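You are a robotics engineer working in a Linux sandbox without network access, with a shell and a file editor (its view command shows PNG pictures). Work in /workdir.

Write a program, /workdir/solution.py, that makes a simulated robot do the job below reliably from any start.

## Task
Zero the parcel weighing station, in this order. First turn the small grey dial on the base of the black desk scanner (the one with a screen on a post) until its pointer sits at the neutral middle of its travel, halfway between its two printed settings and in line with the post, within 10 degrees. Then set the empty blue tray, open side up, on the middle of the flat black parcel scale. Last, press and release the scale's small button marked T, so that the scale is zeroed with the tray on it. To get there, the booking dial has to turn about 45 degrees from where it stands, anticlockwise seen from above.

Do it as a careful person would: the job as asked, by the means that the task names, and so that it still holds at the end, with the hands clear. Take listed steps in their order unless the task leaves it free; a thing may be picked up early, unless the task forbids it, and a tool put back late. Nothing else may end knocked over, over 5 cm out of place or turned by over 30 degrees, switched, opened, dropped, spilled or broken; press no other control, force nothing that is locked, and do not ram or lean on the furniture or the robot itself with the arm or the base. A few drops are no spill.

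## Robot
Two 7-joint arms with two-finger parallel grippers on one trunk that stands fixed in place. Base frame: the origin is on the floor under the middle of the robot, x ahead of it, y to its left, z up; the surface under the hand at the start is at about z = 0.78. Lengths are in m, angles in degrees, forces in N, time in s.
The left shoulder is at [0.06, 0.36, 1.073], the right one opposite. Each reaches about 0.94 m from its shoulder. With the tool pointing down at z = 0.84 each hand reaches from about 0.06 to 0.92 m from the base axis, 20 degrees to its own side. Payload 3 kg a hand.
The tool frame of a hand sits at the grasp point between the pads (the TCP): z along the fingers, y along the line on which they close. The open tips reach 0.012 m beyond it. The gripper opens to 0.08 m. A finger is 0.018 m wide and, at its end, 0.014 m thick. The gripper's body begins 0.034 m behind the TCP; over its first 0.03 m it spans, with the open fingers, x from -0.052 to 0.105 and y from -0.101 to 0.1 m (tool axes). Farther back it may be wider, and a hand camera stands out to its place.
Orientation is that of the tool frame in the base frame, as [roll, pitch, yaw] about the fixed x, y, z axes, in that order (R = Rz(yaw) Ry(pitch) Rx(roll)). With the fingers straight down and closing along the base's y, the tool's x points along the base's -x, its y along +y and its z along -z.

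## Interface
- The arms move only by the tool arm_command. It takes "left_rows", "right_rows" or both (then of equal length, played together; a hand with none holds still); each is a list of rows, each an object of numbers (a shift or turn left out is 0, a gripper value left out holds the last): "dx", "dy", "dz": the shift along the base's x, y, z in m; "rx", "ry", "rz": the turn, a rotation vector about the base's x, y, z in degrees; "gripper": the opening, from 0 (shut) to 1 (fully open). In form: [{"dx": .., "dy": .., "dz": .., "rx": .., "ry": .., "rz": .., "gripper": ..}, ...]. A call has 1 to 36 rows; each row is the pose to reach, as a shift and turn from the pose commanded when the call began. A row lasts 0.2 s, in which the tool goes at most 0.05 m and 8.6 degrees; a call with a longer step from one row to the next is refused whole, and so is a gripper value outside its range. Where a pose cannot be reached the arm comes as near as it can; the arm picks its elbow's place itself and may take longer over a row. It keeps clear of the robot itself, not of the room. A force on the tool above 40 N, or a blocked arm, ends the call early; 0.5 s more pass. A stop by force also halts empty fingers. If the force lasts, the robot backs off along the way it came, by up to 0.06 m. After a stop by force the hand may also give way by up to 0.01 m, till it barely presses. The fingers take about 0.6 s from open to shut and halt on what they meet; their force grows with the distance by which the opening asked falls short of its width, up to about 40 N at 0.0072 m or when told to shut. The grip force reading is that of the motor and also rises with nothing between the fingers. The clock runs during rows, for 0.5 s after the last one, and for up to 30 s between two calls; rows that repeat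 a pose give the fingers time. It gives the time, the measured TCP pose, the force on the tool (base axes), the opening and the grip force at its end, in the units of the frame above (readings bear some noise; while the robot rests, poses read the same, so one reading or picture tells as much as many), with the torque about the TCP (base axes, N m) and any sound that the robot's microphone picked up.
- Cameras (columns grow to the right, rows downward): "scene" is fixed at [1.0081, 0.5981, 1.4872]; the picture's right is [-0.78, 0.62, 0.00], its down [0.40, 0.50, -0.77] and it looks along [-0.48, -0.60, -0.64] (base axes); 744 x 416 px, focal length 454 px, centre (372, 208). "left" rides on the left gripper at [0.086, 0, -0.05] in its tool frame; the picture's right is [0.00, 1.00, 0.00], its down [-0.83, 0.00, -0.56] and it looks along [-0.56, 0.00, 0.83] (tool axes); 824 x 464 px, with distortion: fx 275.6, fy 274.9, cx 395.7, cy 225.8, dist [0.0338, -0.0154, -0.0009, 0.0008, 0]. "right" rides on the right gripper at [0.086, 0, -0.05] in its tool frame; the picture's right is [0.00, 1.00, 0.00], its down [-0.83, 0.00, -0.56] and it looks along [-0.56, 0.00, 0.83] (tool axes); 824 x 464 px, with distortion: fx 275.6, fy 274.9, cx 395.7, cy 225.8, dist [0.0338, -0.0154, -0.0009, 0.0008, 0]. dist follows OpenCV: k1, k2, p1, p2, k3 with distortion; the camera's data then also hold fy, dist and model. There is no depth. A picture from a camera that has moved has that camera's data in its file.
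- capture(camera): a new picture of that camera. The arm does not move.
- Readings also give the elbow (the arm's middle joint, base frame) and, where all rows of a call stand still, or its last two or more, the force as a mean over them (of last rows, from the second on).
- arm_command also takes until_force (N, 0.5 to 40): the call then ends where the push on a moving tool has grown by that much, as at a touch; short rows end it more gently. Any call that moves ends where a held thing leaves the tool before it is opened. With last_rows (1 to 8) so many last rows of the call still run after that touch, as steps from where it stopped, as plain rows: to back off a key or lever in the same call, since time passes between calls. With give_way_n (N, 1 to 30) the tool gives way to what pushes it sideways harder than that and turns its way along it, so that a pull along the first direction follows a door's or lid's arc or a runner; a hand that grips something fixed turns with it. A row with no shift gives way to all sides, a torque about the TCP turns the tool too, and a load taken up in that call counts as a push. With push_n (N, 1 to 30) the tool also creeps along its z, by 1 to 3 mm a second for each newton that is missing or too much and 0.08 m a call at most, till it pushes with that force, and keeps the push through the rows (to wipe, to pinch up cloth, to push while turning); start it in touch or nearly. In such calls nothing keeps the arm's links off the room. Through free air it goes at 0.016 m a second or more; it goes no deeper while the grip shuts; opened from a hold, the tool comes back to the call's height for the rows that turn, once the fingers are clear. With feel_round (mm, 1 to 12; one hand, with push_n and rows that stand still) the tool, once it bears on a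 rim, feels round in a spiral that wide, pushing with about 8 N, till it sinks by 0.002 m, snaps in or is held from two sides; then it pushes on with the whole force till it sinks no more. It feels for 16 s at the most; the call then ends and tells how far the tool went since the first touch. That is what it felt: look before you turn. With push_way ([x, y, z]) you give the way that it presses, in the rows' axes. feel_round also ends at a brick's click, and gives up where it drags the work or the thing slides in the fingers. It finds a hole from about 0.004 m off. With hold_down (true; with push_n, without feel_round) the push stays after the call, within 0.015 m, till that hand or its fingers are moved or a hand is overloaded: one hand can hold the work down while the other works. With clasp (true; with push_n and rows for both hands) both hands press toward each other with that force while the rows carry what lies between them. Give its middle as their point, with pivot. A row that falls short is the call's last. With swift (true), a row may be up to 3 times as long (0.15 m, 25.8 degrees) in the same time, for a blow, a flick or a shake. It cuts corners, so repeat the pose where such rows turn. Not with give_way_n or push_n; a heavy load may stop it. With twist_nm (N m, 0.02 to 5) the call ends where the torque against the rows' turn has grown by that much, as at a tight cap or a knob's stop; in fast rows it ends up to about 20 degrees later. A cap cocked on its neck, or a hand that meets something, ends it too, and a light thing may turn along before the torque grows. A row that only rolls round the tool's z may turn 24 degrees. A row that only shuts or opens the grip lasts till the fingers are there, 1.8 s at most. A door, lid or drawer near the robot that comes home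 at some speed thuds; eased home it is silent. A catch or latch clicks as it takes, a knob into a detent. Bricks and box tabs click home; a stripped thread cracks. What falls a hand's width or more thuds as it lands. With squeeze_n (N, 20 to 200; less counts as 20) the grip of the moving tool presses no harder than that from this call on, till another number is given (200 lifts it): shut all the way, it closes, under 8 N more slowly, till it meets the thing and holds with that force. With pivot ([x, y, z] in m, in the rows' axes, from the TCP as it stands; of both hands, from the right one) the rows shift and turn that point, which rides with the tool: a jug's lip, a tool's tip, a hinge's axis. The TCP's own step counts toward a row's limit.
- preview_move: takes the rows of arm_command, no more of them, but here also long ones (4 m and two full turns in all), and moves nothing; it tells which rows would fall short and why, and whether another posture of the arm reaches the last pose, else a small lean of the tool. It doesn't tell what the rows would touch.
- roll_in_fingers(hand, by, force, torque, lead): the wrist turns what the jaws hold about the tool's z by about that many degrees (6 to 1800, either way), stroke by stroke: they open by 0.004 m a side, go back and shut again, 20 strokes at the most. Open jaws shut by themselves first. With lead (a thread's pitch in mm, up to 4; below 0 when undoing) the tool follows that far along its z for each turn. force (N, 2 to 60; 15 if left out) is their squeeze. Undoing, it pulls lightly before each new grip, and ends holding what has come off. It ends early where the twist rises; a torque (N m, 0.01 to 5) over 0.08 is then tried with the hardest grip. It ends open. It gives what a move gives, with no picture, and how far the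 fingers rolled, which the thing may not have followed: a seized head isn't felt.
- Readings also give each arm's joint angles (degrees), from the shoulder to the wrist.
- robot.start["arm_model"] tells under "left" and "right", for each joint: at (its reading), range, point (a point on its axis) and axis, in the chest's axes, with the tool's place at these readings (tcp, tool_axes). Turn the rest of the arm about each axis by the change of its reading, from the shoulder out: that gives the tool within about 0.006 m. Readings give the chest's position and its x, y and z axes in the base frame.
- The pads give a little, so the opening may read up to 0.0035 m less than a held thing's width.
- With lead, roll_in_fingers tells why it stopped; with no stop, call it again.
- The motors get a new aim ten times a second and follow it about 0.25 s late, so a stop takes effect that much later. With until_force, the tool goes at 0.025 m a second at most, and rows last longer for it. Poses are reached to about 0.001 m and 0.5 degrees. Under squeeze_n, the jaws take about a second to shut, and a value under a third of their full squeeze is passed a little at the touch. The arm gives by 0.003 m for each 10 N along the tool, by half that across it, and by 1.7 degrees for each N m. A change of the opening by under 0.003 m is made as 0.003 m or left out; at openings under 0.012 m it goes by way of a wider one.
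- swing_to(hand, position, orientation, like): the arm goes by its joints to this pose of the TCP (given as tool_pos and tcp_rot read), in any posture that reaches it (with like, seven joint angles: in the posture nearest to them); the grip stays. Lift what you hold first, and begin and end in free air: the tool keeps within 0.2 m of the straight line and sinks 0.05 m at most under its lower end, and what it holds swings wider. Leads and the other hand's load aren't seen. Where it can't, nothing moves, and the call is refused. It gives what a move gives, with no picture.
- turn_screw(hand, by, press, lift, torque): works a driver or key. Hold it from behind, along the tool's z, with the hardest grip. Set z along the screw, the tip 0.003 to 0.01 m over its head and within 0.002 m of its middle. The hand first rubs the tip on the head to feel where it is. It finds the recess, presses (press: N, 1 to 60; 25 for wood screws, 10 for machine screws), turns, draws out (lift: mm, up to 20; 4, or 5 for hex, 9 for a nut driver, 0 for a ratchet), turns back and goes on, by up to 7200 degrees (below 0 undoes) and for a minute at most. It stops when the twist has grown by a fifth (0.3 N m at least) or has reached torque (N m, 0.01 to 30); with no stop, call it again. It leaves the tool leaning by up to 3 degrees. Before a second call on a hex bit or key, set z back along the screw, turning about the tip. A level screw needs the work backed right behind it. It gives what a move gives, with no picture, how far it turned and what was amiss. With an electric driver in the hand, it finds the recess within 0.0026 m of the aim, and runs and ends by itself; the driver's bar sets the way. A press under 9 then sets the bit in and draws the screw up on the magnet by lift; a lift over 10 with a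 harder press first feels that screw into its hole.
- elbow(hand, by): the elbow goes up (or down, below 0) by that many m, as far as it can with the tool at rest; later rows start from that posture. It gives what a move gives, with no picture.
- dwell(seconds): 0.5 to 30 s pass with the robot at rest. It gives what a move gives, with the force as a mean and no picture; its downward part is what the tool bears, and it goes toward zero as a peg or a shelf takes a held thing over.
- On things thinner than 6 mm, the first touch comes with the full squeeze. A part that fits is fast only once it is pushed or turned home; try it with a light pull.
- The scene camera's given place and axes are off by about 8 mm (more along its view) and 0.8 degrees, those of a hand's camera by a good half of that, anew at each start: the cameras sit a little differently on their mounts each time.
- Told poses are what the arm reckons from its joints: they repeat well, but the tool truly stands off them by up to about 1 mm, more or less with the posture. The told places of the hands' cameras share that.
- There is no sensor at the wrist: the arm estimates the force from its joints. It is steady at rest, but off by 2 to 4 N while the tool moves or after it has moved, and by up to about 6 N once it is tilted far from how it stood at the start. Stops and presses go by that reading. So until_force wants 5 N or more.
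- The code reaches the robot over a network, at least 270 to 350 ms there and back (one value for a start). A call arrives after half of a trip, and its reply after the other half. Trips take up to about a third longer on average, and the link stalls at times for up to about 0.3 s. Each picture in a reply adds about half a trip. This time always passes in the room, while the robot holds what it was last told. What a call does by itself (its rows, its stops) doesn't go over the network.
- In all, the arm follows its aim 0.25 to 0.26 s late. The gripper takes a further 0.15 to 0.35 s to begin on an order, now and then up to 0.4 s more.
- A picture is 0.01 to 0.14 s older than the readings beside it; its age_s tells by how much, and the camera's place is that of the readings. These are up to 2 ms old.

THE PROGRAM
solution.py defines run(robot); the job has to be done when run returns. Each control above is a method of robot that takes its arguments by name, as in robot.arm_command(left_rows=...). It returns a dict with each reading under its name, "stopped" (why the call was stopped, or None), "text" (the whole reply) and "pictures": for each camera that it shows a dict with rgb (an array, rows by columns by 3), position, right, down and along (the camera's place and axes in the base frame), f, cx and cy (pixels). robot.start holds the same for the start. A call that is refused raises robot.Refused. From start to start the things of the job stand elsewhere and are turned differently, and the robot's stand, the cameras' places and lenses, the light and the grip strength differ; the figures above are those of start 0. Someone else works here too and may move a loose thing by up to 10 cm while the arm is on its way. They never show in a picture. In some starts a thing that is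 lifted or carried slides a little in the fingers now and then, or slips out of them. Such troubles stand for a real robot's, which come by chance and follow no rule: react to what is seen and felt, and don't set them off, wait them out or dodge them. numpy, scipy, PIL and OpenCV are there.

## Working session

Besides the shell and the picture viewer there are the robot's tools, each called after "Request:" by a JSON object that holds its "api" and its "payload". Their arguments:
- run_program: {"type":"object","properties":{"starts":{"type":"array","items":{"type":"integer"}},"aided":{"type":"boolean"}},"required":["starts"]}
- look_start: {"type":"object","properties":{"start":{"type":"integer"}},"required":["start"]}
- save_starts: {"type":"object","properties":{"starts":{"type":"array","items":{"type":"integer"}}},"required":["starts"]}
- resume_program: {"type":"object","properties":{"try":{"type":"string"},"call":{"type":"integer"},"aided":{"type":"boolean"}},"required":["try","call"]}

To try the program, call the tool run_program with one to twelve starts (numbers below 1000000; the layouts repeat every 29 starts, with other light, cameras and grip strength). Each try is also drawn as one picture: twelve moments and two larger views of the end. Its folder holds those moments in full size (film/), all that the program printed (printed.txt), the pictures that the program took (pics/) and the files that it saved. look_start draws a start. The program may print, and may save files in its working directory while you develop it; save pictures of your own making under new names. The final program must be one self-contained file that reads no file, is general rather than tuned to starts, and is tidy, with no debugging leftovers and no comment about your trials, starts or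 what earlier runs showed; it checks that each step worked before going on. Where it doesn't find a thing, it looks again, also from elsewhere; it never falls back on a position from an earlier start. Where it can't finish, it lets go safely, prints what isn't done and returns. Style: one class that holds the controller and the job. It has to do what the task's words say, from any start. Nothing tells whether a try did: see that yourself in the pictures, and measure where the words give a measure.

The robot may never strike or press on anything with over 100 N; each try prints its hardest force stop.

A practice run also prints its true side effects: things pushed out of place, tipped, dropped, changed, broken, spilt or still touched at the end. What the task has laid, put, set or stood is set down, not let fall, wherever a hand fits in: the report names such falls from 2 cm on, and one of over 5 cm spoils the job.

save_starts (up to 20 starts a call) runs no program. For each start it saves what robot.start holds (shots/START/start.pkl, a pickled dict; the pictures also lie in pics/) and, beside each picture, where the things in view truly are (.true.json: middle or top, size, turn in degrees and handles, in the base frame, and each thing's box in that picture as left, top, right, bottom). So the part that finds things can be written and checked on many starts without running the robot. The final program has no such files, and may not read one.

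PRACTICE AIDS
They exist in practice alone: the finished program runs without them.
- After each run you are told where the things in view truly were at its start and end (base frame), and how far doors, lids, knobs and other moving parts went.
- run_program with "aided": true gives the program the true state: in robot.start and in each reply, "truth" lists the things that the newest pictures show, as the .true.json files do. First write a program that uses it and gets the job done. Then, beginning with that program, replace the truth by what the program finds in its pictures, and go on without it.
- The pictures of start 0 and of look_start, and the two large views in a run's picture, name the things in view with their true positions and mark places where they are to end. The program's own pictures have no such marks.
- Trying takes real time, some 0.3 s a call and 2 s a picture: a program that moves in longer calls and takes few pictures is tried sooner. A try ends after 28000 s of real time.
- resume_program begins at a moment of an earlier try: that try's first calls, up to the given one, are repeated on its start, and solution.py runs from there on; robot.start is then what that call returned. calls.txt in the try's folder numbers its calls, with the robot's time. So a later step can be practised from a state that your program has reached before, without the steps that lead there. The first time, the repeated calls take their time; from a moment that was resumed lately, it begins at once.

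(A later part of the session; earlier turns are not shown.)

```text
truly, at the end (base frame, m): booking dial middle [0.915, 0.23, 0.819], turned to -0.2 degrees (shut -45.0, open 45.0); weighing tray middle [0.688, 0.228, 0.823], turned -90.0 degrees; parcel scale pan top [0.688, 0.23, 0.808], turned -90.0 degrees; parcel scale tare button middle [0.555, 0.149, 0.809], slid to -0.0 (shut 0.0, open 0.002); parcel scale middle [0.67, 0.23, 0.794], turned -90.0 degrees; rubber stamp middle [0.67, 0.02, 0.819], turned -90.0 degrees; delivery card middle [0.53, -0.01, 0.78], turned -90.0 degrees; stained parcel middle [0.34, 0.05, 0.832], turned -90.0 degrees; mailing bag middle [0.565, 0.491, 0.793], turned -164.0 degrees; printer power switch middle [0.847, 0.03, 0.859], turned to -12.0 degrees (shut -12.0, open 12.0); desk scanner middle [0.839, 0.23, 1.032], turned -90.0 degrees; ink pad middle [0.643, -0.11, 0.787], turned -90.0 degrees; clear key middle [0.925, 0.135, 0.813], slid to -0.0 (shut 0.0, open 0.003); print key middle [0.848, -0.05, 0.858], slid to -0.0 (shut 0.0, open 0.003); scanner power switch middle [0.924, 0.325, 0.814], turned to -12.0 degrees (shut -12.0, open 12.0); ink pad lid middle [0.716, -0.11, 0.784], turned to 178.0 degrees (shut 0.0, open 178.0)
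truly, parts that move: booking dial turns from -45 (shut) to 45 (open) degrees: 45 at the start, -0.2 to 45 on the way, -0.2 at the end; parcel scale tare button slides from 0 (shut) to 2 (open) mm: -0 at the start, -0 to 1.5 on the way, -0 at the end; scanner trigger slides from 0 (shut) to 4 (open) mm: -0 at the start, -0 to -0 on the way, -0 at the end; ink pad lid turns from 0 (shut) to 178 (open) degrees: 178 at the start, 178 to 178 on the way, 178 at the end; print key slides from 0 (shut) to 3 (open) mm: -0 at the start, -0 to -0 on the way, -0 at the end; printer lid latch slides from 0 (shut) to 6 (open) mm: -0 at the start, -0 to -0 on the way, -0 at the end; printer power switch turns from -12 (shut) to 12 (open) degrees: -12 at the start, -12 to -12 on the way, -12 at the end; clear key slides from 0 (shut) to 3 (open) mm: -0 at the start, -0 to -0 on the way, -0 at the end
The dial's pointer is 0.5 degrees from its middle.
The tray is 4 mm from the middle of the scale, and the display reads 0 g.

start 124: the program ran to its end; ended at 123 s after 62 calls; force stops 0; side effects: none; picture: runs/014_start124/film.png
truly, at the start (base frame, m): booking dial middle [0.915, 0.23, 0.819], turned to 45.0 degrees (shut -45.0, open 45.0); weighing tray middle [0.313, -0.172, 0.795], turned -162.0 degrees; parcel scale pan top [0.688, 0.23, 0.808], turned -90.0 degrees; parcel scale tare button middle [0.555, 0.149, 0.809], slid to -0.0 (shut 0.0, open 0.002); ink pad middle [0.643, -0.11, 0.787], turned -90.0 degrees; ink pad lid middle [0.716, -0.11, 0.784], turned to 178.0 degrees (shut 0.0, open 178.0); rubber stamp middle [0.67, 0.02, 0.819], turned -90.0 degrees; delivery card middle [0.53, -0.01, 0.78], turned -90.0 degrees; print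 key middle [0.848, -0.05, 0.858], slid to -0.0 (shut 0.0, open 0.003); printer lid latch middle [0.883, -0.055, 0.864], slid to -0.0 (shut 0.0, open 0.006); scanner trigger middle [0.909, -0.2, 0.885], slid to -0.0 (shut 0.0, open 0.004); printer power switch middle [0.847, 0.03, 0.859], turned to -12.0 degrees (shut -12.0, open 12.0); hand scanner middle [0.911, -0.2, 0.866], turned -90.0 degrees; stained parcel middle [0.34, 0.05, 0.832], turned -90.0 degrees; label printer middle [0.896, -0.01, 0.82], turned -90.0 degrees; parcel scale middle [0.67, 0.23, 0.794], turned -90.0 degrees
truly, at the end (base frame, m): booking dial middle [0.915, 0.23, 0.819], turned to -1.9 degrees (shut -45.0, open 45.0); weighing tray middle [0.687, 0.23, 0.823], turned 91.0 degrees; parcel scale pan top [0.688, 0.23, 0.808], turned -90.0 degrees; parcel scale tare button middle [0.555, 0.149, 0.809], slid to -0.0 (shut 0.0, open 0.002); parcel scale middle [0.67, 0.23, 0.794], turned -90.0 degrees; rubber stamp middle [0.67, 0.02, 0.819], turned -90.0 degrees; delivery card middle [0.53, -0.01, 0.78], turned -90.0 degrees; stained parcel middle [0.34, 0.05, 0.832], turned -90.0 degrees; mailing bag middle [0.565, 0.491, 0.793], turned -164.0 degrees; printer power switch middle [0.847, 0.03, 0.859], turned to -12.0 degrees (shut -12.0, open 12.0); desk scanner middle [0.839, 0.23, 1.032], turned -90.0 degrees; ink pad middle [0.643, -0.11, 0.787], turned -90.0 degrees; clear key middle [0.925, 0.135, 0.813], slid to -0.0 (shut 0.0, open 0.003); print key middle [0.848, -0.05, 0.858], slid to -0.0 (shut 0.0, open 0.003); ink pad lid middle [0.716, -0.11, 0.784], turned to 178.0 degrees (shut 0.0, open 178.0); label printer middle [0.896, -0.01, 0.82], turned -90.0 degrees
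truly, parts that move: booking dial turns from -45 (shut) to 45 (open) degrees: 45 at the start, -1.9 to 45 on the way, -1.9 at the end; parcel scale tare button slides from 0 (shut) to 2 (open) mm: -0 at the start, -0 to 1.7 on the way, -0 at the end; ink pad lid turns from 0 (shut) to 178 (open) degrees: 178 at the start, 178 to 178 on the way, 178 at the end; print key slides from 0 (shut) to 3 (open) mm: -0 at the start, -0 to -0 on the way, -0 at the end; printer lid latch slides from 0 (shut) to 6 (open) mm: -0 at the start, -0 to -0 on the way, -0 at the end; scanner trigger slides from 0 (shut) to 4 (open) mm: -0 at the start, -0 to -0 on the way, -0 at the end; printer power switch turns from -12 (shut) to 12 (open) degrees: -12 at the start, -12 to -12 on the way, -12 at the end; clear key slides from 0 (shut) to 3 (open) mm: -0 at the start, -0 to -0 on the way, -0 at the end
The dial's pointer is 1.7 degrees from its middle.
The tray is 3 mm from the middle of the scale, and the display reads 0 g.

start 125: the program ran to its end; ended at 117 s after 62 calls; force stops 0; side effects: none; picture: runs/014_start125/film.png
truly, at the start (base frame, m): booking dial middle [0.915, 0.18, 0.819], turned to 45.0 degrees (shut -45.0, open 45.0); weighing tray middle [0.329, -0.169, 0.795], turned 7.0 degrees; parcel scale pan top [0.688, 0.18, 0.808], turned -90.0 degrees; parcel scale tare button middle [0.555, 0.099, 0.809], slid to -0.0 (shut 0.0, open 0.002); print key middle [0.848, -0.1, 0.858], slid to -0.0 (shut 0.0, open 0.003); rubber stamp middle [0.67, -0.03, 0.819], turned -90.0 degrees; mailing bag middle [0.565, 0.441, 0.793], turned -164.0 degrees; ink pad middle [0.643, -0.16, 0.787], turned -90.0 degrees; printer power switch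 middle [0.847, -0.02, 0.859], turned to -12.0 degrees (shut -12.0, open 12.0); printer lid latch middle [0.883, -0.105, 0.864], slid to -0.0 (shut 0.0, open 0.006); parcel scale middle [0.67, 0.18, 0.794], turned -90.0 degrees; ink pad lid middle [0.716, -0.16, 0.784], turned to 178.0 degrees (shut 0.0, open 178.0); stained parcel middle [0.34, 0.0, 0.832], turned -90.0 degrees; scanner trigger middle [0.909, -0.25, 0.885], slid to -0.0 (shut 0.0, open 0.004); delivery card middle [0.53, -0.06, 0.78], turned -90.0 degrees; hand scanner middle [0.911, -0.25, 0.866], turned -90.0 degrees
truly, at the end (base frame, m): booking dial middle [0.915, 0.18, 0.819], turned to 0.8 degrees (shut -45.0, open 45.0); weighing tray middle [0.689, 0.18, 0.823], turned -90.0 degrees; parcel scale pan top [0.688, 0.18, 0.808], turned -90.0 degrees; parcel scale tare button middle [0.555, 0.099, 0.809], slid to -0.0 (shut 0.0, open 0.002); parcel scale middle [0.67, 0.18, 0.794], turned -90.0 degrees; rubber stamp middle [0.67, -0.03, 0.819], turned -90.0 degrees; delivery card middle [0.53, -0.06, 0.78], turned -90.0 degrees; stained parcel middle [0.34, 0.0, 0.832], turned -90.0 degrees; mailing bag middle [0.565, 0.441, 0.793], turned -164.0 degrees; printer power switch middle [0.847, -0.02, 0.859], turned to -12.0 degrees (shut -12.0, open 12.0); desk scanner middle [0.839, 0.18, 1.032], turned -90.0 degrees; ink pad middle [0.643, -0.16, 0.787], turned -90.0 degrees; clear key middle [0.925, 0.085, 0.813], slid to -0.0 (shut 0.0, open 0.003); print key middle [0.848, -0.1, 0.858], slid to -0.0 (shut 0.0, open 0.003); scanner power switch middle [0.925, 0.275, 0.814], turned to -12.0 degrees (shut -12.0, open 12.0); ink pad lid middle [0.716, -0.16, 0.784], turned to 178.0 degrees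 (shut 0.0, open 178.0)
truly, parts that move: booking dial turns from -45 (shut) to 45 (open) degrees: 45 at the start, 0.8 to 45 on the way, 0.8 at the end; parcel scale tare button slides from 0 (shut) to 2 (open) mm: -0 at the start, -0 to 1.5 on the way, -0 at the end; print key slides from 0 (shut) to 3 (open) mm: -0 at the start, -0 to -0 on the way, -0 at the end; printer power switch turns from -12 (shut) to 12 (open) degrees: -12 at the start, -12 to -12 on the way, -12 at the end; printer lid latch slides from 0 (shut) to 6 (open) mm: -0 at the start, -0 to -0 on the way, -0 at the end; ink pad lid turns from 0 (shut) to 178 (open) degrees: 178 at the start, 178 to 178 on the way, 178 at the end; scanner trigger slides from 0 (shut) to 4 (open) mm: -0 at the start, -0 to -0 on the way, -0 at the end; scanner power switch turns from -12 (shut) to 12 (open) degrees: -12 at the start, -12 to -12 on the way, -12 at the end
The dial's pointer is -0.7 degrees from its middle.
The tray is 2 mm from the middle of the scale, and the display reads 0 g.
```

```bash
cd /workdir && md5sum solution.py dev/src.py && wc -l solution.py && sed -n 1,330p solution.py
```

```text
ce6668360277584e22be720b333c4884  solution.py
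ce6668360277584e22be720b333c4884  dev/src.py
618 solution.py
"""Zero the parcel weighing station: centre the scanner's dial, set the tray on the scale, press T.

The left arm does the work and finds everything with its hand camera; the right arm waits at the side.
A pose is (x, y, z, azimuth, tilt): the azimuth is the direction in which the camera's side of the hand
faces, and the tilt leans the fingers from straight down towards it. Lengths in m, angles in degrees.
"""
from itertools import product
from types import SimpleNamespace

import cv2
import numpy as np
from scipy.optimize import minimize
from scipy.spatial.transform import Rotation

TABLE = 0.78
TRAVEL = TABLE + 0.15           # the hand passes over the things on the table and under the scanner's head
SHOULDER = np.array([0.06, 0.36])
REACH = 0.795                   # from the shoulder on the level, with the fingers pointing down
VIEW_REACH = 0.66               # the same with the camera looking down from high up

KEY_LEVEL = TABLE + 0.035       # tops of the scanner's yellow key and red switch
KEY_SPAN = 0.19                 # from the key to the switch
KEYS_AHEAD = 0.010              # from the dial's axis to the line between them
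STRIPE_RISE = 0.0195            # the pointer's red stripe above that level
STRIPE_RADIUS = 0.0085          # from the dial's axis to the stripe's middle
KNOB_GRIP = 0.015               # the grasp point above that level, with the pads beside the knob
DIAL_TOLERANCE = 4.0

PAN_TOP = TABLE + 0.028
DISPLAY = (0.024, 0.0595)
DISPLAY_TO_PAN = 0.133
DISPLAY_TO_BUTTON = 0.081
BUTTON_TOP = PAN_TOP + 0.003

TRAY = np.array([0.25, 0.19, 0.03])
TRAY_WALL = 0.086               # from the tray's middle to a long wall
GRIP_DEPTH = 0.0125             # of the grasp point under the rim, so that the pads close below its lip
TRAY_TOLERANCE = 0.008          # from the middle of the pan; it widens with each correction
TRAY_UNMOVED = 0.012            # two looks at a tray that has stayed in place agree this well

ROW_KEYS = ("dx", "dy", "dz", "rx", "ry", "rz")


class WeighingStation:
    """Moves the arms, reads the pictures and does the three steps of the job."""

    def __init__(self, robot):
        self.robot = robot
        self.reading = robot.start
        picture = robot.start["pictures"]["left"]
        axes = np.array([picture["right"], picture["down"], picture["along"]])
        self.tool_in_camera = axes @ self.attitude().as_matrix()
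        self.tcp_in_camera = axes @ (self.pose()[:3] - picture["position"])
        self.scale = None
        self.obstacles = np.zeros((0, 3))
        self.failed_grips = []
        self.placings = 0
        self.holding = False
        self.done = {"the dial at its middle": False, "the tray on the scale": False, "the scale zeroed": False}

    # ---- Geometry

    @staticmethod
    def unit(angle):
        return np.array([np.cos(np.radians(angle)), np.sin(np.radians(angle))])

    @staticmethod
    def bearing(vector):
        return np.degrees(np.arctan2(vector[1], vector[0]))

    @staticmethod
    def wrap(angle, period=360):
        return (angle + period / 2) % period - period / 2

    def axes(self, heading):
        """Rows: the level directions along the heading and to its left."""
        return np.array([self.unit(heading), self.unit(heading + 90)])

    @staticmethod
    def within_reach(point, reach=REACH):
        return SHOULDER + (point - SHOULDER) * min(1, reach / np.linalg.norm(point - SHOULDER))

    # ---- Motion

    def attitude(self, hand="left"):
        return Rotation.from_euler("xyz", self.reading[f"{hand}_tcp_rot"], degrees=True)

    def pose(self, hand="left"):
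        """The measured pose, with the azimuth between -90 and 270, as the wrist can turn."""
        _, closing, fingers = self.attitude(hand).as_matrix().T
        azimuth = self.bearing(closing) + 90
        tilt = np.degrees(np.arctan2(fingers[:2] @ self.unit(azimuth), -fingers[2]))
        return np.array([*self.reading[f"{hand}_tool_pos"], azimuth, tilt])

    def opening(self):
        return self.reading["left_gripper_width"]

    def move(self, goal, step=0.04, grip=None, hold=0, hand="left", **options):
        """Go straight to a pose. False where a touch, trouble with the load or the arm's reach ends the move."""
        now, goal = self.pose(hand), np.array(goal, float)
        count = max(1, np.linalg.norm((goal - now)[:3]) / step, np.linalg.norm((goal - now)[3:]) / 7)
        path = np.linspace(now, goal, int(np.ceil(count)) + 1)[1:]
        path = np.vstack([path, *[goal] * hold])
        for part in np.array_split(path, int(np.ceil(len(path) / 24))):
            turns = Rotation.from_euler("ZYX", [(azimuth, -tilt, 180) for azimuth, tilt in part[:, 3:]], degrees=True)
            turns = (turns * self.attitude(hand).inv()).as_rotvec(degrees=True)
            rows = [dict(zip(ROW_KEYS, row)) for row in np.c_[part[:, :3] - self.pose(hand)[:3], turns].tolist()]
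            if grip is not None:
                rows = [dict(row, gripper=grip) for row in rows]
            self.reading = self.robot.arm_command(**{f"{hand}_rows": rows}, **options)
            if self.holding and self.opening() < 0.001:
                self.holding = False
                return False
            if self.reading["stopped"]:
                if self.holding or "until_force" in options:
                    return False
                raise RuntimeError(f"the {hand} arm was stopped: {self.reading['stopped']}")
        return np.linalg.norm((self.pose(hand) - goal)[:3]) < 0.02

    def move_to_height(self, height, **options):
        x, y, _, azimuth, tilt = self.pose()
        return self.move((x, y, height, azimuth, tilt), **options)

    def set_grip(self, opening, **options):
        self.move(self.pose(), grip=opening, hold=5, **options)

    def travel(self, goal, **options):
        """Go to a pose on the level, so as to stay clear of what is on the table and of the scanner's head."""
        x, y, z, azimuth, tilt = goal
        level = max(TRAVEL, min(z, self.pose()[2]))
        if abs(self.pose()[2] - level) > 0.025:
            self.move_to_height(level)
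        if abs(z - level) > 0.025:
            self.move((x, y, level, azimuth, tilt), **options)
        self.move(goal, **options)

    # ---- Pictures

    def look(self):
        picture = self.robot.capture(camera="left")["pictures"]["left"]
        axes = np.array([picture["right"], picture["down"], picture["along"]])
        return SimpleNamespace(rgb=cv2.GaussianBlur(picture["rgb"].astype(np.float32), (0, 0), 0.7), lens=picture,
                               axes=axes, origin=self.pose()[:3] - self.tcp_in_camera @ axes)

    def search(self, name, find, poses, go=None):
        """Look from one pose after another until the thing is found."""
        for pose in poses:
            (go or self.move)(pose)
            found = find(self.look())
            if found is not None:
                return found
        raise RuntimeError(f"{name} was not found")

    @staticmethod
    def colours(view, points):
        """Colours at a grid of points in the camera's axes, and which of the points are in the picture."""
        lens = view.lens
        depth = np.maximum(points[..., 2], 1e-3)
        x, y = points[..., 0] / depth, points[..., 1] / depth
        r2 = np.minimum(x * x + y * y, 4.0)
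        k1, k2, p1, p2, k3 = lens.get("dist", np.zeros(5))
        radial = 1 + r2 * (k1 + r2 * (k2 + r2 * k3))
        u = lens["cx"] + lens["f"] * (x * radial + 2 * p1 * x * y + p2 * (r2 + 2 * x * x))
        v = lens["cy"] + lens.get("fy", lens["f"]) * (y * radial + 2 * p2 * x * y + p1 * (r2 + 2 * y * y))
        rows, columns = view.rgb.shape[:2]
        seen = (r2 < 4.0) & (u >= 0) & (u <= columns - 1) & (v >= 0) & (v <= rows - 1)
        rgb = cv2.remap(view.rgb, u.astype(np.float32), v.astype(np.float32), cv2.INTER_LINEAR)
        return rgb * seen[..., None], seen

    def plan(self, view, level, centre, half, cell, heading=0.0):
        """The picture redrawn as a map of one level: its colours, which cells are seen, and where they lie."""
        grid = np.meshgrid(*(np.arange(-round(h / cell), round(h / cell) + 1) * cell for h in half))
        xy = np.asarray(centre) + np.dstack(grid) @ self.axes(heading)
        points = np.dstack([xy, np.full(xy.shape[:2], level)])
        return (*self.colours(view, (points - view.origin) @ view.axes.T), xy)

    def find_pads(self, view):
        """Fit the outline of the open pads to the picture. Gives the grasp point in the camera's axes."""
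        face = 500 * self.opening()
        profile = [(4, 11.5), (-3, 11.5), (-5, 11.4), (-7.5, 10), (-8.7, 7.5), (-8.8, -1), (-8.8, -3), (-8.8, -5)]
        edges, outward = [], []
        for side in (-1, 1):
            edges += [(x, side * face, z) for x, z in profile]
            outward += [(0, -side, 0)] * len(profile)
            for depth in (2, 3.5, 5, 6.5):
                edges += [(7.0, side * (face + depth), 10.5), (-8.8, side * (face + depth), -6.5)]
                outward += [(0.6, 0, 0.8), (-0.6, 0, -0.8)]
        edges, outward = (np.array(mm) / 1000 @ self.tool_in_camera.T for mm in (edges, outward))

        def beside(places, gap):
            points = np.atleast_2d(places)[:, None] + edges
            return [self.colours(view, points + sign * gap * outward)[0].mean(-1) + 5 for sign in (1, -1)]

        steps = np.linspace(-0.018, 0.018, 31)
        places = self.tcp_in_camera + np.stack(np.meshgrid(steps, steps, steps), -1).reshape(-1, 3)
        outside, inside = beside(places, 1.2)
        best = places[np.minimum(np.log(outside / inside), 0.5).mean(1).argmax()]
        simplex = best + np.vstack([np.zeros(3), 0.0008 * np.eye(3)])
        best = minimize(lambda place: -np.subtract(*beside(place, 0.5)).mean(), best, method="Nelder-Mead",
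                        options={"initial_simplex": simplex, "xatol": 2e-5}).x
        outside, inside = beside(best, 1.2)
        return best if np.mean(outside > 1.2 * inside) > 0.8 else None

    @staticmethod
    def spots(strength, xy, size):
        """Middles and strengths of the spots that are about this many cells across."""
        strength = cv2.morphologyEx(cv2.GaussianBlur(strength, (0, 0), size / 10), cv2.MORPH_TOPHAT,
                                    np.ones((3 * size, 3 * size), np.uint8))
        peak = cv2.dilate(strength, np.ones((2 * size + 1, 2 * size + 1), np.uint8))
        mask = ((strength > 0.5 * peak) & (peak > 8)).astype(np.uint8)
        found = []
        for outline in cv2.findContours(mask, cv2.RETR_EXTERNAL, cv2.CHAIN_APPROX_NONE)[0]:
            spot = cv2.fillConvexPoly(np.zeros_like(mask), cv2.convexHull(outline), 1) > 0
            if 0.2 < spot.sum() / size ** 2 < 3:
                found.append((xy[spot].mean(0), strength[spot].max()))
        return found

    def find_scanner(self, view, centre, half, cell):
        """The scanner's dark panel bears a yellow key and a red switch, with the dial between them."""
        rgb, _, xy = self.plan(view, KEY_LEVEL, centre, half, cell)
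        red, green, blue = np.moveaxis(rgb, -1, 0)
        keys = self.spots(np.minimum(red, green) - blue, xy, round(0.018 / cell))
        switches = self.spots(red - np.maximum(green, blue), xy, round(0.018 / cell))
        best, best_score = None, 0.35
        for key, yellowness in keys:
            for switch, redness in switches:
                span, heading = np.linalg.norm(switch - key), self.wrap(self.bearing(switch - key) - 90)
                if abs(span / KEY_SPAN - 1) > 0.12 or abs(heading) > 50:
                    continue
                panel = self.plan(view, KEY_LEVEL, (key + switch) / 2, (0.025, 0.075), 0.002, heading)[0]
                score = min(yellowness, redness) / (np.percentile(panel.max(-1), 60) + 5)
                if score > best_score:
                    sight = np.append((key + switch) / 2, KEY_LEVEL) - view.origin
                    x, y, level = view.origin + sight * KEY_SPAN / span
                    best = SimpleNamespace(axis=(x, y) - KEYS_AHEAD * self.unit(heading), level=level, heading=heading)
                    best_score = score
        return best

    def find_dial(self, view, near):
        """The dial from close by, with the angle of its pointer, anticlockwise from the line to the post."""
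        dial = self.find_scanner(view, near.axis, (0.09, 0.16), 0.0005)
        if dial is None:
            return None
        rgb, _, xy = self.plan(view, dial.level + STRIPE_RISE, dial.axis, (0.022, 0.022), 0.00025)
        redness = rgb[..., 0] - rgb[..., 1:].mean(-1)
        redness -= np.median(redness)
        if redness.max() < 10:
            return None
        _, labels, stats, _ = cv2.connectedComponentsWithStats((redness > 0.45 * redness.max()).astype(np.uint8))
        stripe = xy[labels == 1 + stats[1:, cv2.CC_STAT_AREA].argmax()]
        spread, directions = np.linalg.eigh(np.cov(stripe.T, bias=True))
        if not 0.008 < np.sqrt(12 * spread[1]) < 0.018 or spread[0] > spread[1] / 6:
            return None
        dial.angle = self.wrap(self.bearing(directions[:, 1]) - dial.heading, 180)
        dial.axis = stripe.mean(0) - STRIPE_RADIUS * self.unit(dial.heading + dial.angle)
        return dial

    def find_scale(self, view):
        """The scale has a pale display on its black top, and the button marked T to the right of that."""
        cell = 0.001
        rgb, _, xy = self.plan(view, PAN_TOP, view.origin[:2], (0.35, 0.45), cell)
        grey = rgb[..., 1]
        mask = grey > np.maximum(0.62 * cv2.dilate(grey, np.ones((15, 15), np.uint8)),
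                                 1.5 * cv2.erode(grey, np.ones((25, 25), np.uint8)))
        for outline in cv2.findContours(mask.astype(np.uint8), cv2.RETR_LIST, cv2.CHAIN_APPROX_NONE)[0]:
            middle, size, angle = cv2.minAreaRect(outline)
            if np.abs(np.sort(size) * cell - DISPLAY).max() > 0.004 or cv2.contourArea(outline) < 0.85 * np.prod(size):
                continue
            display = xy[0, 0] + np.array(middle) * cell
            for heading in angle + np.array([0, 180] if size[0] < size[1] else [90, 270]):
                pale, around = (np.median(self.plan(view, PAN_TOP, display, half, cell, heading)[0][..., 1])
                                for half in ((0.01, 0.026), (0.018, 0.07)))
                guess = display + DISPLAY_TO_BUTTON * self.unit(heading - 90)
                patch, seen, places = self.plan(view, BUTTON_TOP, guess, (0.011, 0.011), cell / 2, heading)
                dark, white = np.median(patch[..., 1]), patch[..., 1].max()
                if not seen.all() or max(dark, around) > 0.55 * pale or white < (dark + pale) / 2:
                    continue
                letter = places[patch[..., 1] > (dark + white) / 2]
                if np.ptp(letter, axis=0).max() < 0.012:
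                    button = (letter.min(0) + letter.max(0)) / 2
                    heading = self.wrap(self.bearing(button - display) + 90)
                    return SimpleNamespace(display=display, button=button, heading=heading,
                                           pan=display + DISPLAY_TO_PAN * self.unit(heading),
                                           zero=self.shows_zero(view, display, heading))
        return None

    def shows_zero(self, view, display, heading):
        """Whether the display reads "0 g": two characters, the first of them a tall ring."""
        grey = self.plan(view, PAN_TOP, display, (0.027, 0.0105), 0.00025, heading - 90)[0][..., 1]
        ink = 1 - grey / np.maximum(cv2.morphologyEx(grey, cv2.MORPH_CLOSE, np.ones((31, 31), np.uint8)), 1)
        outlines, nesting = cv2.findContours((ink > 0.5 * ink.max()).astype(np.uint8), cv2.RETR_CCOMP,
                                             cv2.CHAIN_APPROX_SIMPLE)
        boxes = [cv2.boundingRect(outline) for outline in outlines]
        characters = sorted((box, nesting[0, i, 2]) for i, box in enumerate(boxes)
                            if nesting[0, i, 3] < 0 and box[3] > 28)
        if len(characters) != 2:
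            return False
        box, hole = characters[0]
        return hole >= 0 and boxes[hole][3] > 0.5 * box[3]

    @staticmethod
    def blueness(rgb):
        """1 for the tray's colour, 0 for any other."""
        red, green, blue = np.moveaxis(rgb, -1, 0)
        return np.clip(((np.minimum(blue, 1.5 * green) - red) / (blue + red + 8) - 0.14) / 0.12, 0, 1)

    def find_tray(self, view, rim, centre, reach, yaws=range(0, 180, 5)):
        """Lay the tray's rim over the blue in the picture: on a coarse grid first, then along its edges."""
        cell = 0.003
        box = tuple(2 * round(side / cell / 2) + 1 for side in TRAY[:2])
        best, best_score = None, 0.08
        for yaw in yaws:
            rgb, seen, xy = self.plan(view, rim, centre, TRAY[:2] / 2 + reach, cell, yaw)
            score = cv2.boxFilter((2 * self.blueness(rgb) - 1) * seen, -1, box, borderType=cv2.BORDER_CONSTANT)
            score[np.linalg.norm(xy - centre, axis=-1) > reach] = 0
            if score.max() > best_score:
                best, best_score = np.append(xy[np.unravel_index(score.argmax(), score.shape)], yaw), score.max()
        if best is None:
            return None
        run = np.linspace(-0.46, 0.46, 30)
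        outward = np.repeat([(1, 0), (-1, 0), (0, 1), (0, -1)], len(run), axis=0)
        outline = (outward / 2 + np.tile(run, 4)[:, None] * np.abs(outward[:, ::-1])) * TRAY[:2]
        across = outline + np.linspace(-0.012, 0.012, 25)[:, None, None] * outward
        slopes = np.c_[outward, outline[:, 0] * outward[:, 1] - outline[:, 1] * outward[:, 0]]
        for _ in range(4):
            points = np.dstack([best[:2] + across @ self.axes(best[2]), np.full(across.shape[:2], rim)])
            rgb, seen = self.colours(view, (points - view.origin) @ view.axes.T)
            blue = self.blueness(rgb)
            sharp = seen.all(0) & (blue[:4].mean(0) > 0.7) & (blue[-4:].mean(0) < 0.3)
            error = (blue.sum(0) - 12.5) * 0.001
```

```bash
cd /workdir && sed -n 331,700p solution.py
```

```text
            weighted = slopes.T * sharp / np.hypot(1, error / 0.003)
            step = np.linalg.solve(weighted @ slopes + 1e-3 * np.eye(3), weighted @ error)
            best += np.append(step[:2] @ self.axes(best[2]), np.degrees(step[2]))
        if sharp.reshape(2, -1).sum(1).min() < 3:
            return None
        return SimpleNamespace(centre=best[:2], yaw=best[2], rim=rim)

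    def find_obstacles(self, views):
        """Points that stand higher than the tray, from the level at which the views agree."""
        levels = TABLE + np.arange(-0.01, 0.155, 0.005)
        centre = np.mean([view.origin[:2] for view in views], axis=0)
        match = []
        for level in levels:
            colours, seen, places = zip(*(self.plan(view, level, centre, (0.38, 0.28), 0.002) for view in views))
            detail = [grey - cv2.blur(grey, (7, 7)) for grey in np.log(np.mean(colours, -1) + 10)]
            shared = cv2.blur(np.mean(detail, 0) ** 2, (11, 11))
            differing = cv2.blur(np.var(detail, 0), (11, 11))
            inside = cv2.erode(np.all(seen, 0).astype(np.uint8), np.ones((17, 17), np.uint8))
            match.append(inside * shared / (differing + 0.0003))
        match = np.array(match)
        height = levels[match.argmax(0)]
        rival = np.where(np.abs(levels[:, None, None] - height) > 0.022, match, 0).max(0)
        sure = (match.max(0) > np.maximum(3, 2 * rival)) & (height > TABLE + 0.045) & (height < levels[-1])
        sure = cv2.morphologyEx(sure.astype(np.uint8), cv2.MORPH_OPEN, np.ones((3, 3), np.uint8)) > 0
        return np.c_[places[0][sure], height[sure]]

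    # ---- The dial

    def prepare(self):
        """Make room, find the scanner from afar, turn the camera to the front and learn how it sits on the hand."""
        self.move((0.40, -0.66, 1.17, 130, 0), hand="right")
        dial = self.search("the scanner", lambda view: self.find_scanner(view, (0.85, 0.1), (0.3, 0.5), 0.002),
                           [(0.52, 0.22, 1.06, 180, -12), (0.54, 0.08, 1.03, 180, -20), (0.54, 0.34, 1.03, 180, -20),
                            (0.50, -0.10, 1.10, 180, -12)])
        self.move((0.48, 0.33, 1.02, 180, 0), grip=1)
        self.move((0.48, 0.33, 1.02, 0, 0))
        self.tcp_in_camera = self.search("the outline of the pads", self.find_pads,
                                         [(0.50, 0.33, 1.00, 0, 18), (0.50, 0.40, 0.96, 0, 14),
                                          (0.50, 0.27, 0.94, 0, 18), (0.54, 0.36, 1.00, 0, 8)])
        self.scale = self.search("the scale", self.find_scale,
                                 [(0.54, y, 0.98, 0, 22) for y in (0.2, 0.05, 0.35)] + [(0.60, 0.15, 0.94, 0, 28)])
        return dial

    def by_dial(self, dial, ahead, left, up, tilt=45):
        return (*(dial.axis + (ahead, left) @ self.axes(dial.heading)), dial.level + up, dial.heading, tilt)

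    def read_dial(self, dial, ahead, up, tilt):
        poses = [self.by_dial(dial, ahead - back, left, up + back / 2, tilt)
                 for back, left in ((0, 0), (0.015, 0.015), (0.015, -0.015), (0.03, 0))]
        return self.search("the dial's pointer", lambda view: self.find_dial(view, dial), poses,
                           lambda pose: self.move(pose, step=0.015))

    def turn_knob(self, dial, trim):
        """Push the knob's tail out of its detent with one pad, then line the knob up between both."""
        def go(ahead, left, step, force):
            return self.move(self.by_dial(dial, ahead, left, KNOB_GRIP), step=step, until_force=force)

        side = np.sign(dial.angle)
        free = go(-0.015, 0, 0.005, 10)
        if free and abs(dial.angle) > 20:
            free = go(-0.015, side * 0.005, 0.003, 18) and go(-0.021, side * 0.014, 0.0015, 18)
        if free and go(-0.017, trim, 0.004, 12):
            self.set_grip(0, squeeze_n=20)
            self.set_grip(0.5, squeeze_n=200)
        else:
            print("The hand has met something at the dial.")
            self.move_to_height(dial.level + 0.04, step=0.008)

    def centre_dial(self, dial):
        self.travel(self.by_dial(dial, -0.22, 0, 0.105, tilt=25), grip=0.5)
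        dial = self.read_dial(dial, -0.11, 0.085, 38)
        dial = self.read_dial(dial, -0.035, 0.05, 45)
        trim = 0.0
        for _ in range(6):
            if abs(dial.angle) <= DIAL_TOLERANCE:
                break
            if abs(dial.angle) <= 20:
                trim += STRIPE_RADIUS * np.radians(dial.angle)
            self.turn_knob(dial, trim)
            dial = self.read_dial(dial, -0.035, 0.05, 45)
        self.move(self.by_dial(dial, -0.22, 0, 0.105, tilt=25), step=0.03)
        print(f"The dial's pointer is {dial.angle:.1f} degrees from its middle.")
        if abs(dial.angle) > 2 * DIAL_TOLERANCE:
            raise RuntimeError("the dial does not stay at its middle")
        self.done["the dial at its middle"] = True

    # ---- The tray

    def on_scale(self, point):
        return bool(np.all(np.abs(self.axes(self.scale.heading) @ (point - self.scale.pan)) < 0.125))

    def centred(self, tray):
        """Whether the tray lies on the middle of the pan, crosswise, which leaves the button free."""
        return (np.linalg.norm(tray.centre - self.scale.pan) < TRAY_TOLERANCE * np.clip(self.placings, 1, 4) ** 0.5
                and abs(self.wrap(tray.yaw - self.scale.heading - 90, 180)) < 6)

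    def inspect_scale(self):
        """Look at the scale from above and give the tray, if it is on it. The tray may hide the display."""
        for ahead, left, height in ((0.03, -0.02, 0.95), (0.01, -0.06, 0.94), (0.02, 0.02, 0.93)):
            place = self.scale.display + (ahead, left) @ self.axes(self.scale.heading)
            self.travel((*place, height, self.scale.heading, 22), grip=0)
            view = self.look()
            scale = self.find_scale(view)
            self.scale = scale or self.scale
            tray = self.find_tray(view, PAN_TOP + TRAY[2], self.scale.pan, 0.17)
            if tray and not self.on_scale(tray.centre):
                tray = None
            if scale or (tray and not self.centred(tray)):
                return tray
        raise RuntimeError("the scale's display and button were not found")

    def survey_table(self):
        """Map what stands tall on the free side of the table."""
        views = []
        for x, y in ((0.44, -0.04), (0.36, -0.02), (0.38, -0.10)):
            self.travel((x, y, 1.12, 90, 24), grip=1)
            views.append(self.look())
        self.obstacles = self.find_obstacles(views)

    def locate_tray(self, *likely):
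        """Look down on the place where the tray should be, then on the rest of the table and on the scale."""
        for place in (*likely, (0.38, -0.2), self.scale.pan, (0.48, -0.05), (0.34, -0.24), (0.4, 0.2)):
            if self.on_scale(place):
                tray = self.inspect_scale()
            else:
                x, y = self.within_reach(np.clip(place, (0.34, -0.24), (0.48, 0.25)), VIEW_REACH)
                self.travel((x, y, 1.10, 90, 24), grip=1)
                view = self.look()
                tray = self.find_tray(view, TABLE + TRAY[2], view.origin[:2], 0.3)
                if tray and self.on_scale(tray.centre):
                    tray = self.inspect_scale() or tray
            if tray:
                return tray
        raise RuntimeError("the tray was not found")

    def choose_grip(self, tray):
        """The place on a long wall to take, and the way round to take it, so that the hand has room and reach."""
        tall = self.obstacles[self.obstacles[:, 2] > tray.rim + 0.015, :2]
        grips = []
        for turn, side, shift in product((0, 180), (-1, 1), (0, -0.035, 0.035, -0.07, 0.07)):
            azimuth = 90 + self.wrap(tray.yaw + turn - 90)
            if abs(azimuth - 90) > 120:
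                continue
            offset = np.array([shift, -side * TRAY_WALL])
            point = tray.centre + offset @ self.axes(azimuth)
            goal = self.scale.pan + offset @ self.axes(self.scale.heading + 90)
            ahead, left = self.axes(azimuth) @ (tall - point).T
            gap = np.max([ahead - 0.105, -0.052 - ahead, np.abs(left) - 0.1], axis=0)
            crowding = min(np.sum(gap < 0.005) / 25, 4) + min(np.sum(gap < 0.04) / 200, 0.1)
            overreach = sum(np.linalg.norm(place - self.within_reach(place)) for place in (point, goal))
            awkwardness = 20 * max(0, 0.29 - point[0]) + 0.3 * side + 4 * abs(shift) + abs(azimuth - 90) / 360
            failures = sum(np.exp(-np.linalg.norm(point - failed) / 0.06) for failed in self.failed_grips)
            grips.append(SimpleNamespace(point=point, azimuth=azimuth, offset=offset, goal=goal,
                                         cost=crowding + 200 * overreach + awkwardness + 2 * failures))
        return min(grips, key=lambda grip: grip.cost)

    def still_there(self, tray):
        """Whether a look from where the hand is shows the tray where it was seen last."""
        now = self.find_tray(self.look(), tray.rim, tray.centre, 0.03, tray.yaw + np.array([0, -4, 4]))
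        return (now is not None and np.linalg.norm(now.centre - tray.centre) < TRAY_UNMOVED
                and abs(now.yaw - tray.yaw) < 4)

    def grasp(self, tray, grip, confirmed):
        """Take the wall between the pads. False where the tray has moved or the pads do not hold it."""
        def lower(height, step):
            return self.move((*grip.point, height, grip.azimuth, 0), step=step, until_force=10)

        self.travel((*grip.point, TRAVEL, grip.azimuth, 0), grip=0.6)
        free = lower(tray.rim + 0.035, 0.01)
        if free and not (confirmed or self.still_there(tray)):
            print("The tray has moved.")
            return False
        if not (free and lower(tray.rim - GRIP_DEPTH, 0.005)):
            self.move_to_height(self.pose()[2] + 0.004)
        self.set_grip(0)
        self.holding = 0.001 < self.opening() < 0.013
        if not self.holding:
            print("The pads have missed the tray's wall.")
            self.failed_grips.append(grip.point)
            self.set_grip(0.6)
        return self.holding

    def carry(self, tray, grip):
        """Bring the tray over the pan, along the front of the scale. False where it sags or is lost."""
        ahead, left = self.axes(self.scale.heading)
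        azimuth = self.scale.heading + 90
        if self.on_scale(tray.centre):
            height, route = self.pose()[2] + 0.04, [grip.goal]
        else:
            beside = min(0, (tray.centre - self.scale.pan) @ left + 0.05)
            lane = [grip.goal - 0.16 * ahead + offset * left for offset in (beside, max(beside, -0.05))]
            height, route = TRAVEL, [*map(self.within_reach, lane), grip.goal]
        wall = self.opening()
        return (self.move((*grip.point, self.pose()[2] + 0.025, grip.azimuth, 0), step=0.008)
                and self.move((*grip.point, height, grip.azimuth, 0), step=0.02)
                and self.opening() < wall + 0.002
                and all(self.move((*point, height, azimuth, 0), step=0.025) for point in route)
                and self.move((*grip.goal, PAN_TOP + 0.06, azimuth, 0), step=0.015))

    def set_down(self, rim):
        """Lower the tray until something bears it, then let go with the pads free of its lip."""
        rest = rim - GRIP_DEPTH
        for force in (6, 10):
            if self.holding and self.pose()[2] > rest + 0.006:
                self.move_to_height(rest - 0.003, step=0.004, until_force=force)
        self.holding = False
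        self.move_to_height(max(rest, self.pose()[2] - 0.003), grip=0.5, hold=5)
        self.move_to_height(self.pose()[2] + 0.05, step=0.015)

    def place_tray(self, tray):
        """Take the tray and set it on the pan. After any mishap, find it again and start afresh."""
        confirmed = False
        for _ in range(8):
            grip = self.choose_grip(tray)
            if not self.grasp(tray, grip, confirmed):
                before, tray = tray, self.locate_tray(tray.centre)
                confirmed = np.linalg.norm(tray.centre - before.centre) < TRAY_UNMOVED
            elif self.carry(tray, grip):
                self.set_down(PAN_TOP + TRAY[2])
                self.placings += 1
                return
            else:
                print("The tray has slipped in the fingers.")
                x, y, _, azimuth, _ = self.pose()
                if self.holding:
                    self.set_down(tray.rim)
                tray, confirmed = self.locate_tray((x, y) - grip.offset @ self.axes(azimuth)), False
        raise RuntimeError("the tray could not be brought to the scale")

    # ---- The button

    def press_tare(self, tray):
        """Press and release T with the shut fingers, unless the tray has moved in the meantime."""
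        hover = (*self.scale.button, BUTTON_TOP + 0.045, self.scale.heading, 0)
        self.travel(hover, grip=0)
        if not self.still_there(tray):
            print("The tray has moved on the scale.")
            return False
        touched = not self.move((*self.scale.button, BUTTON_TOP + 0.004, self.scale.heading, 0),
                                step=0.004, hold=2, until_force=7)
        self.move(hover, step=0.015)
        return touched

    # ---- The job

    def zero_with_tray(self):
        """After every action look at the scale afresh; T is pressed last, with the tray on the middle."""
        pressed = False
        for _ in range(12):
            tray = self.inspect_scale()
            placed = tray is not None and self.centred(tray)
            zeroed = placed and pressed and self.scale.zero
            self.done.update({"the tray on the scale": placed, "the scale zeroed": zeroed})
            if zeroed:
                offset = 1000 * np.linalg.norm(tray.centre - self.scale.pan)
                print(f"The tray is {offset:.0f} mm from the middle of the scale, and the display reads 0 g.")
                return
            if placed:
                pressed = self.press_tare(tray)
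            else:
                pressed = False
                if tray is None:
                    self.survey_table()
                self.place_tray(tray or self.locate_tray())
        raise RuntimeError("the scale does not read zero with the tray on its middle")

    def let_go(self):
        """Put down what is held and take the hand away."""
        if self.holding:
            self.set_down(TABLE + TRAY[2])
        self.set_grip(0.6)
        self.travel((0.50, 0.30, 1.0, self.pose()[3], 0))

    def run(self):
        try:
            self.centre_dial(self.prepare())
            self.zero_with_tray()
        except (RuntimeError, self.robot.Refused) as trouble:
            missing = ", ".join(step for step, done in self.done.items() if not done)
            print(f"Not done: {missing} ({trouble}).")
            try:
                self.let_go()
            except (RuntimeError, self.robot.Refused) as trouble:
                print(f"The hand could not be taken away ({trouble}).")


def run(robot):
    WeighingStation(robot).run()
```

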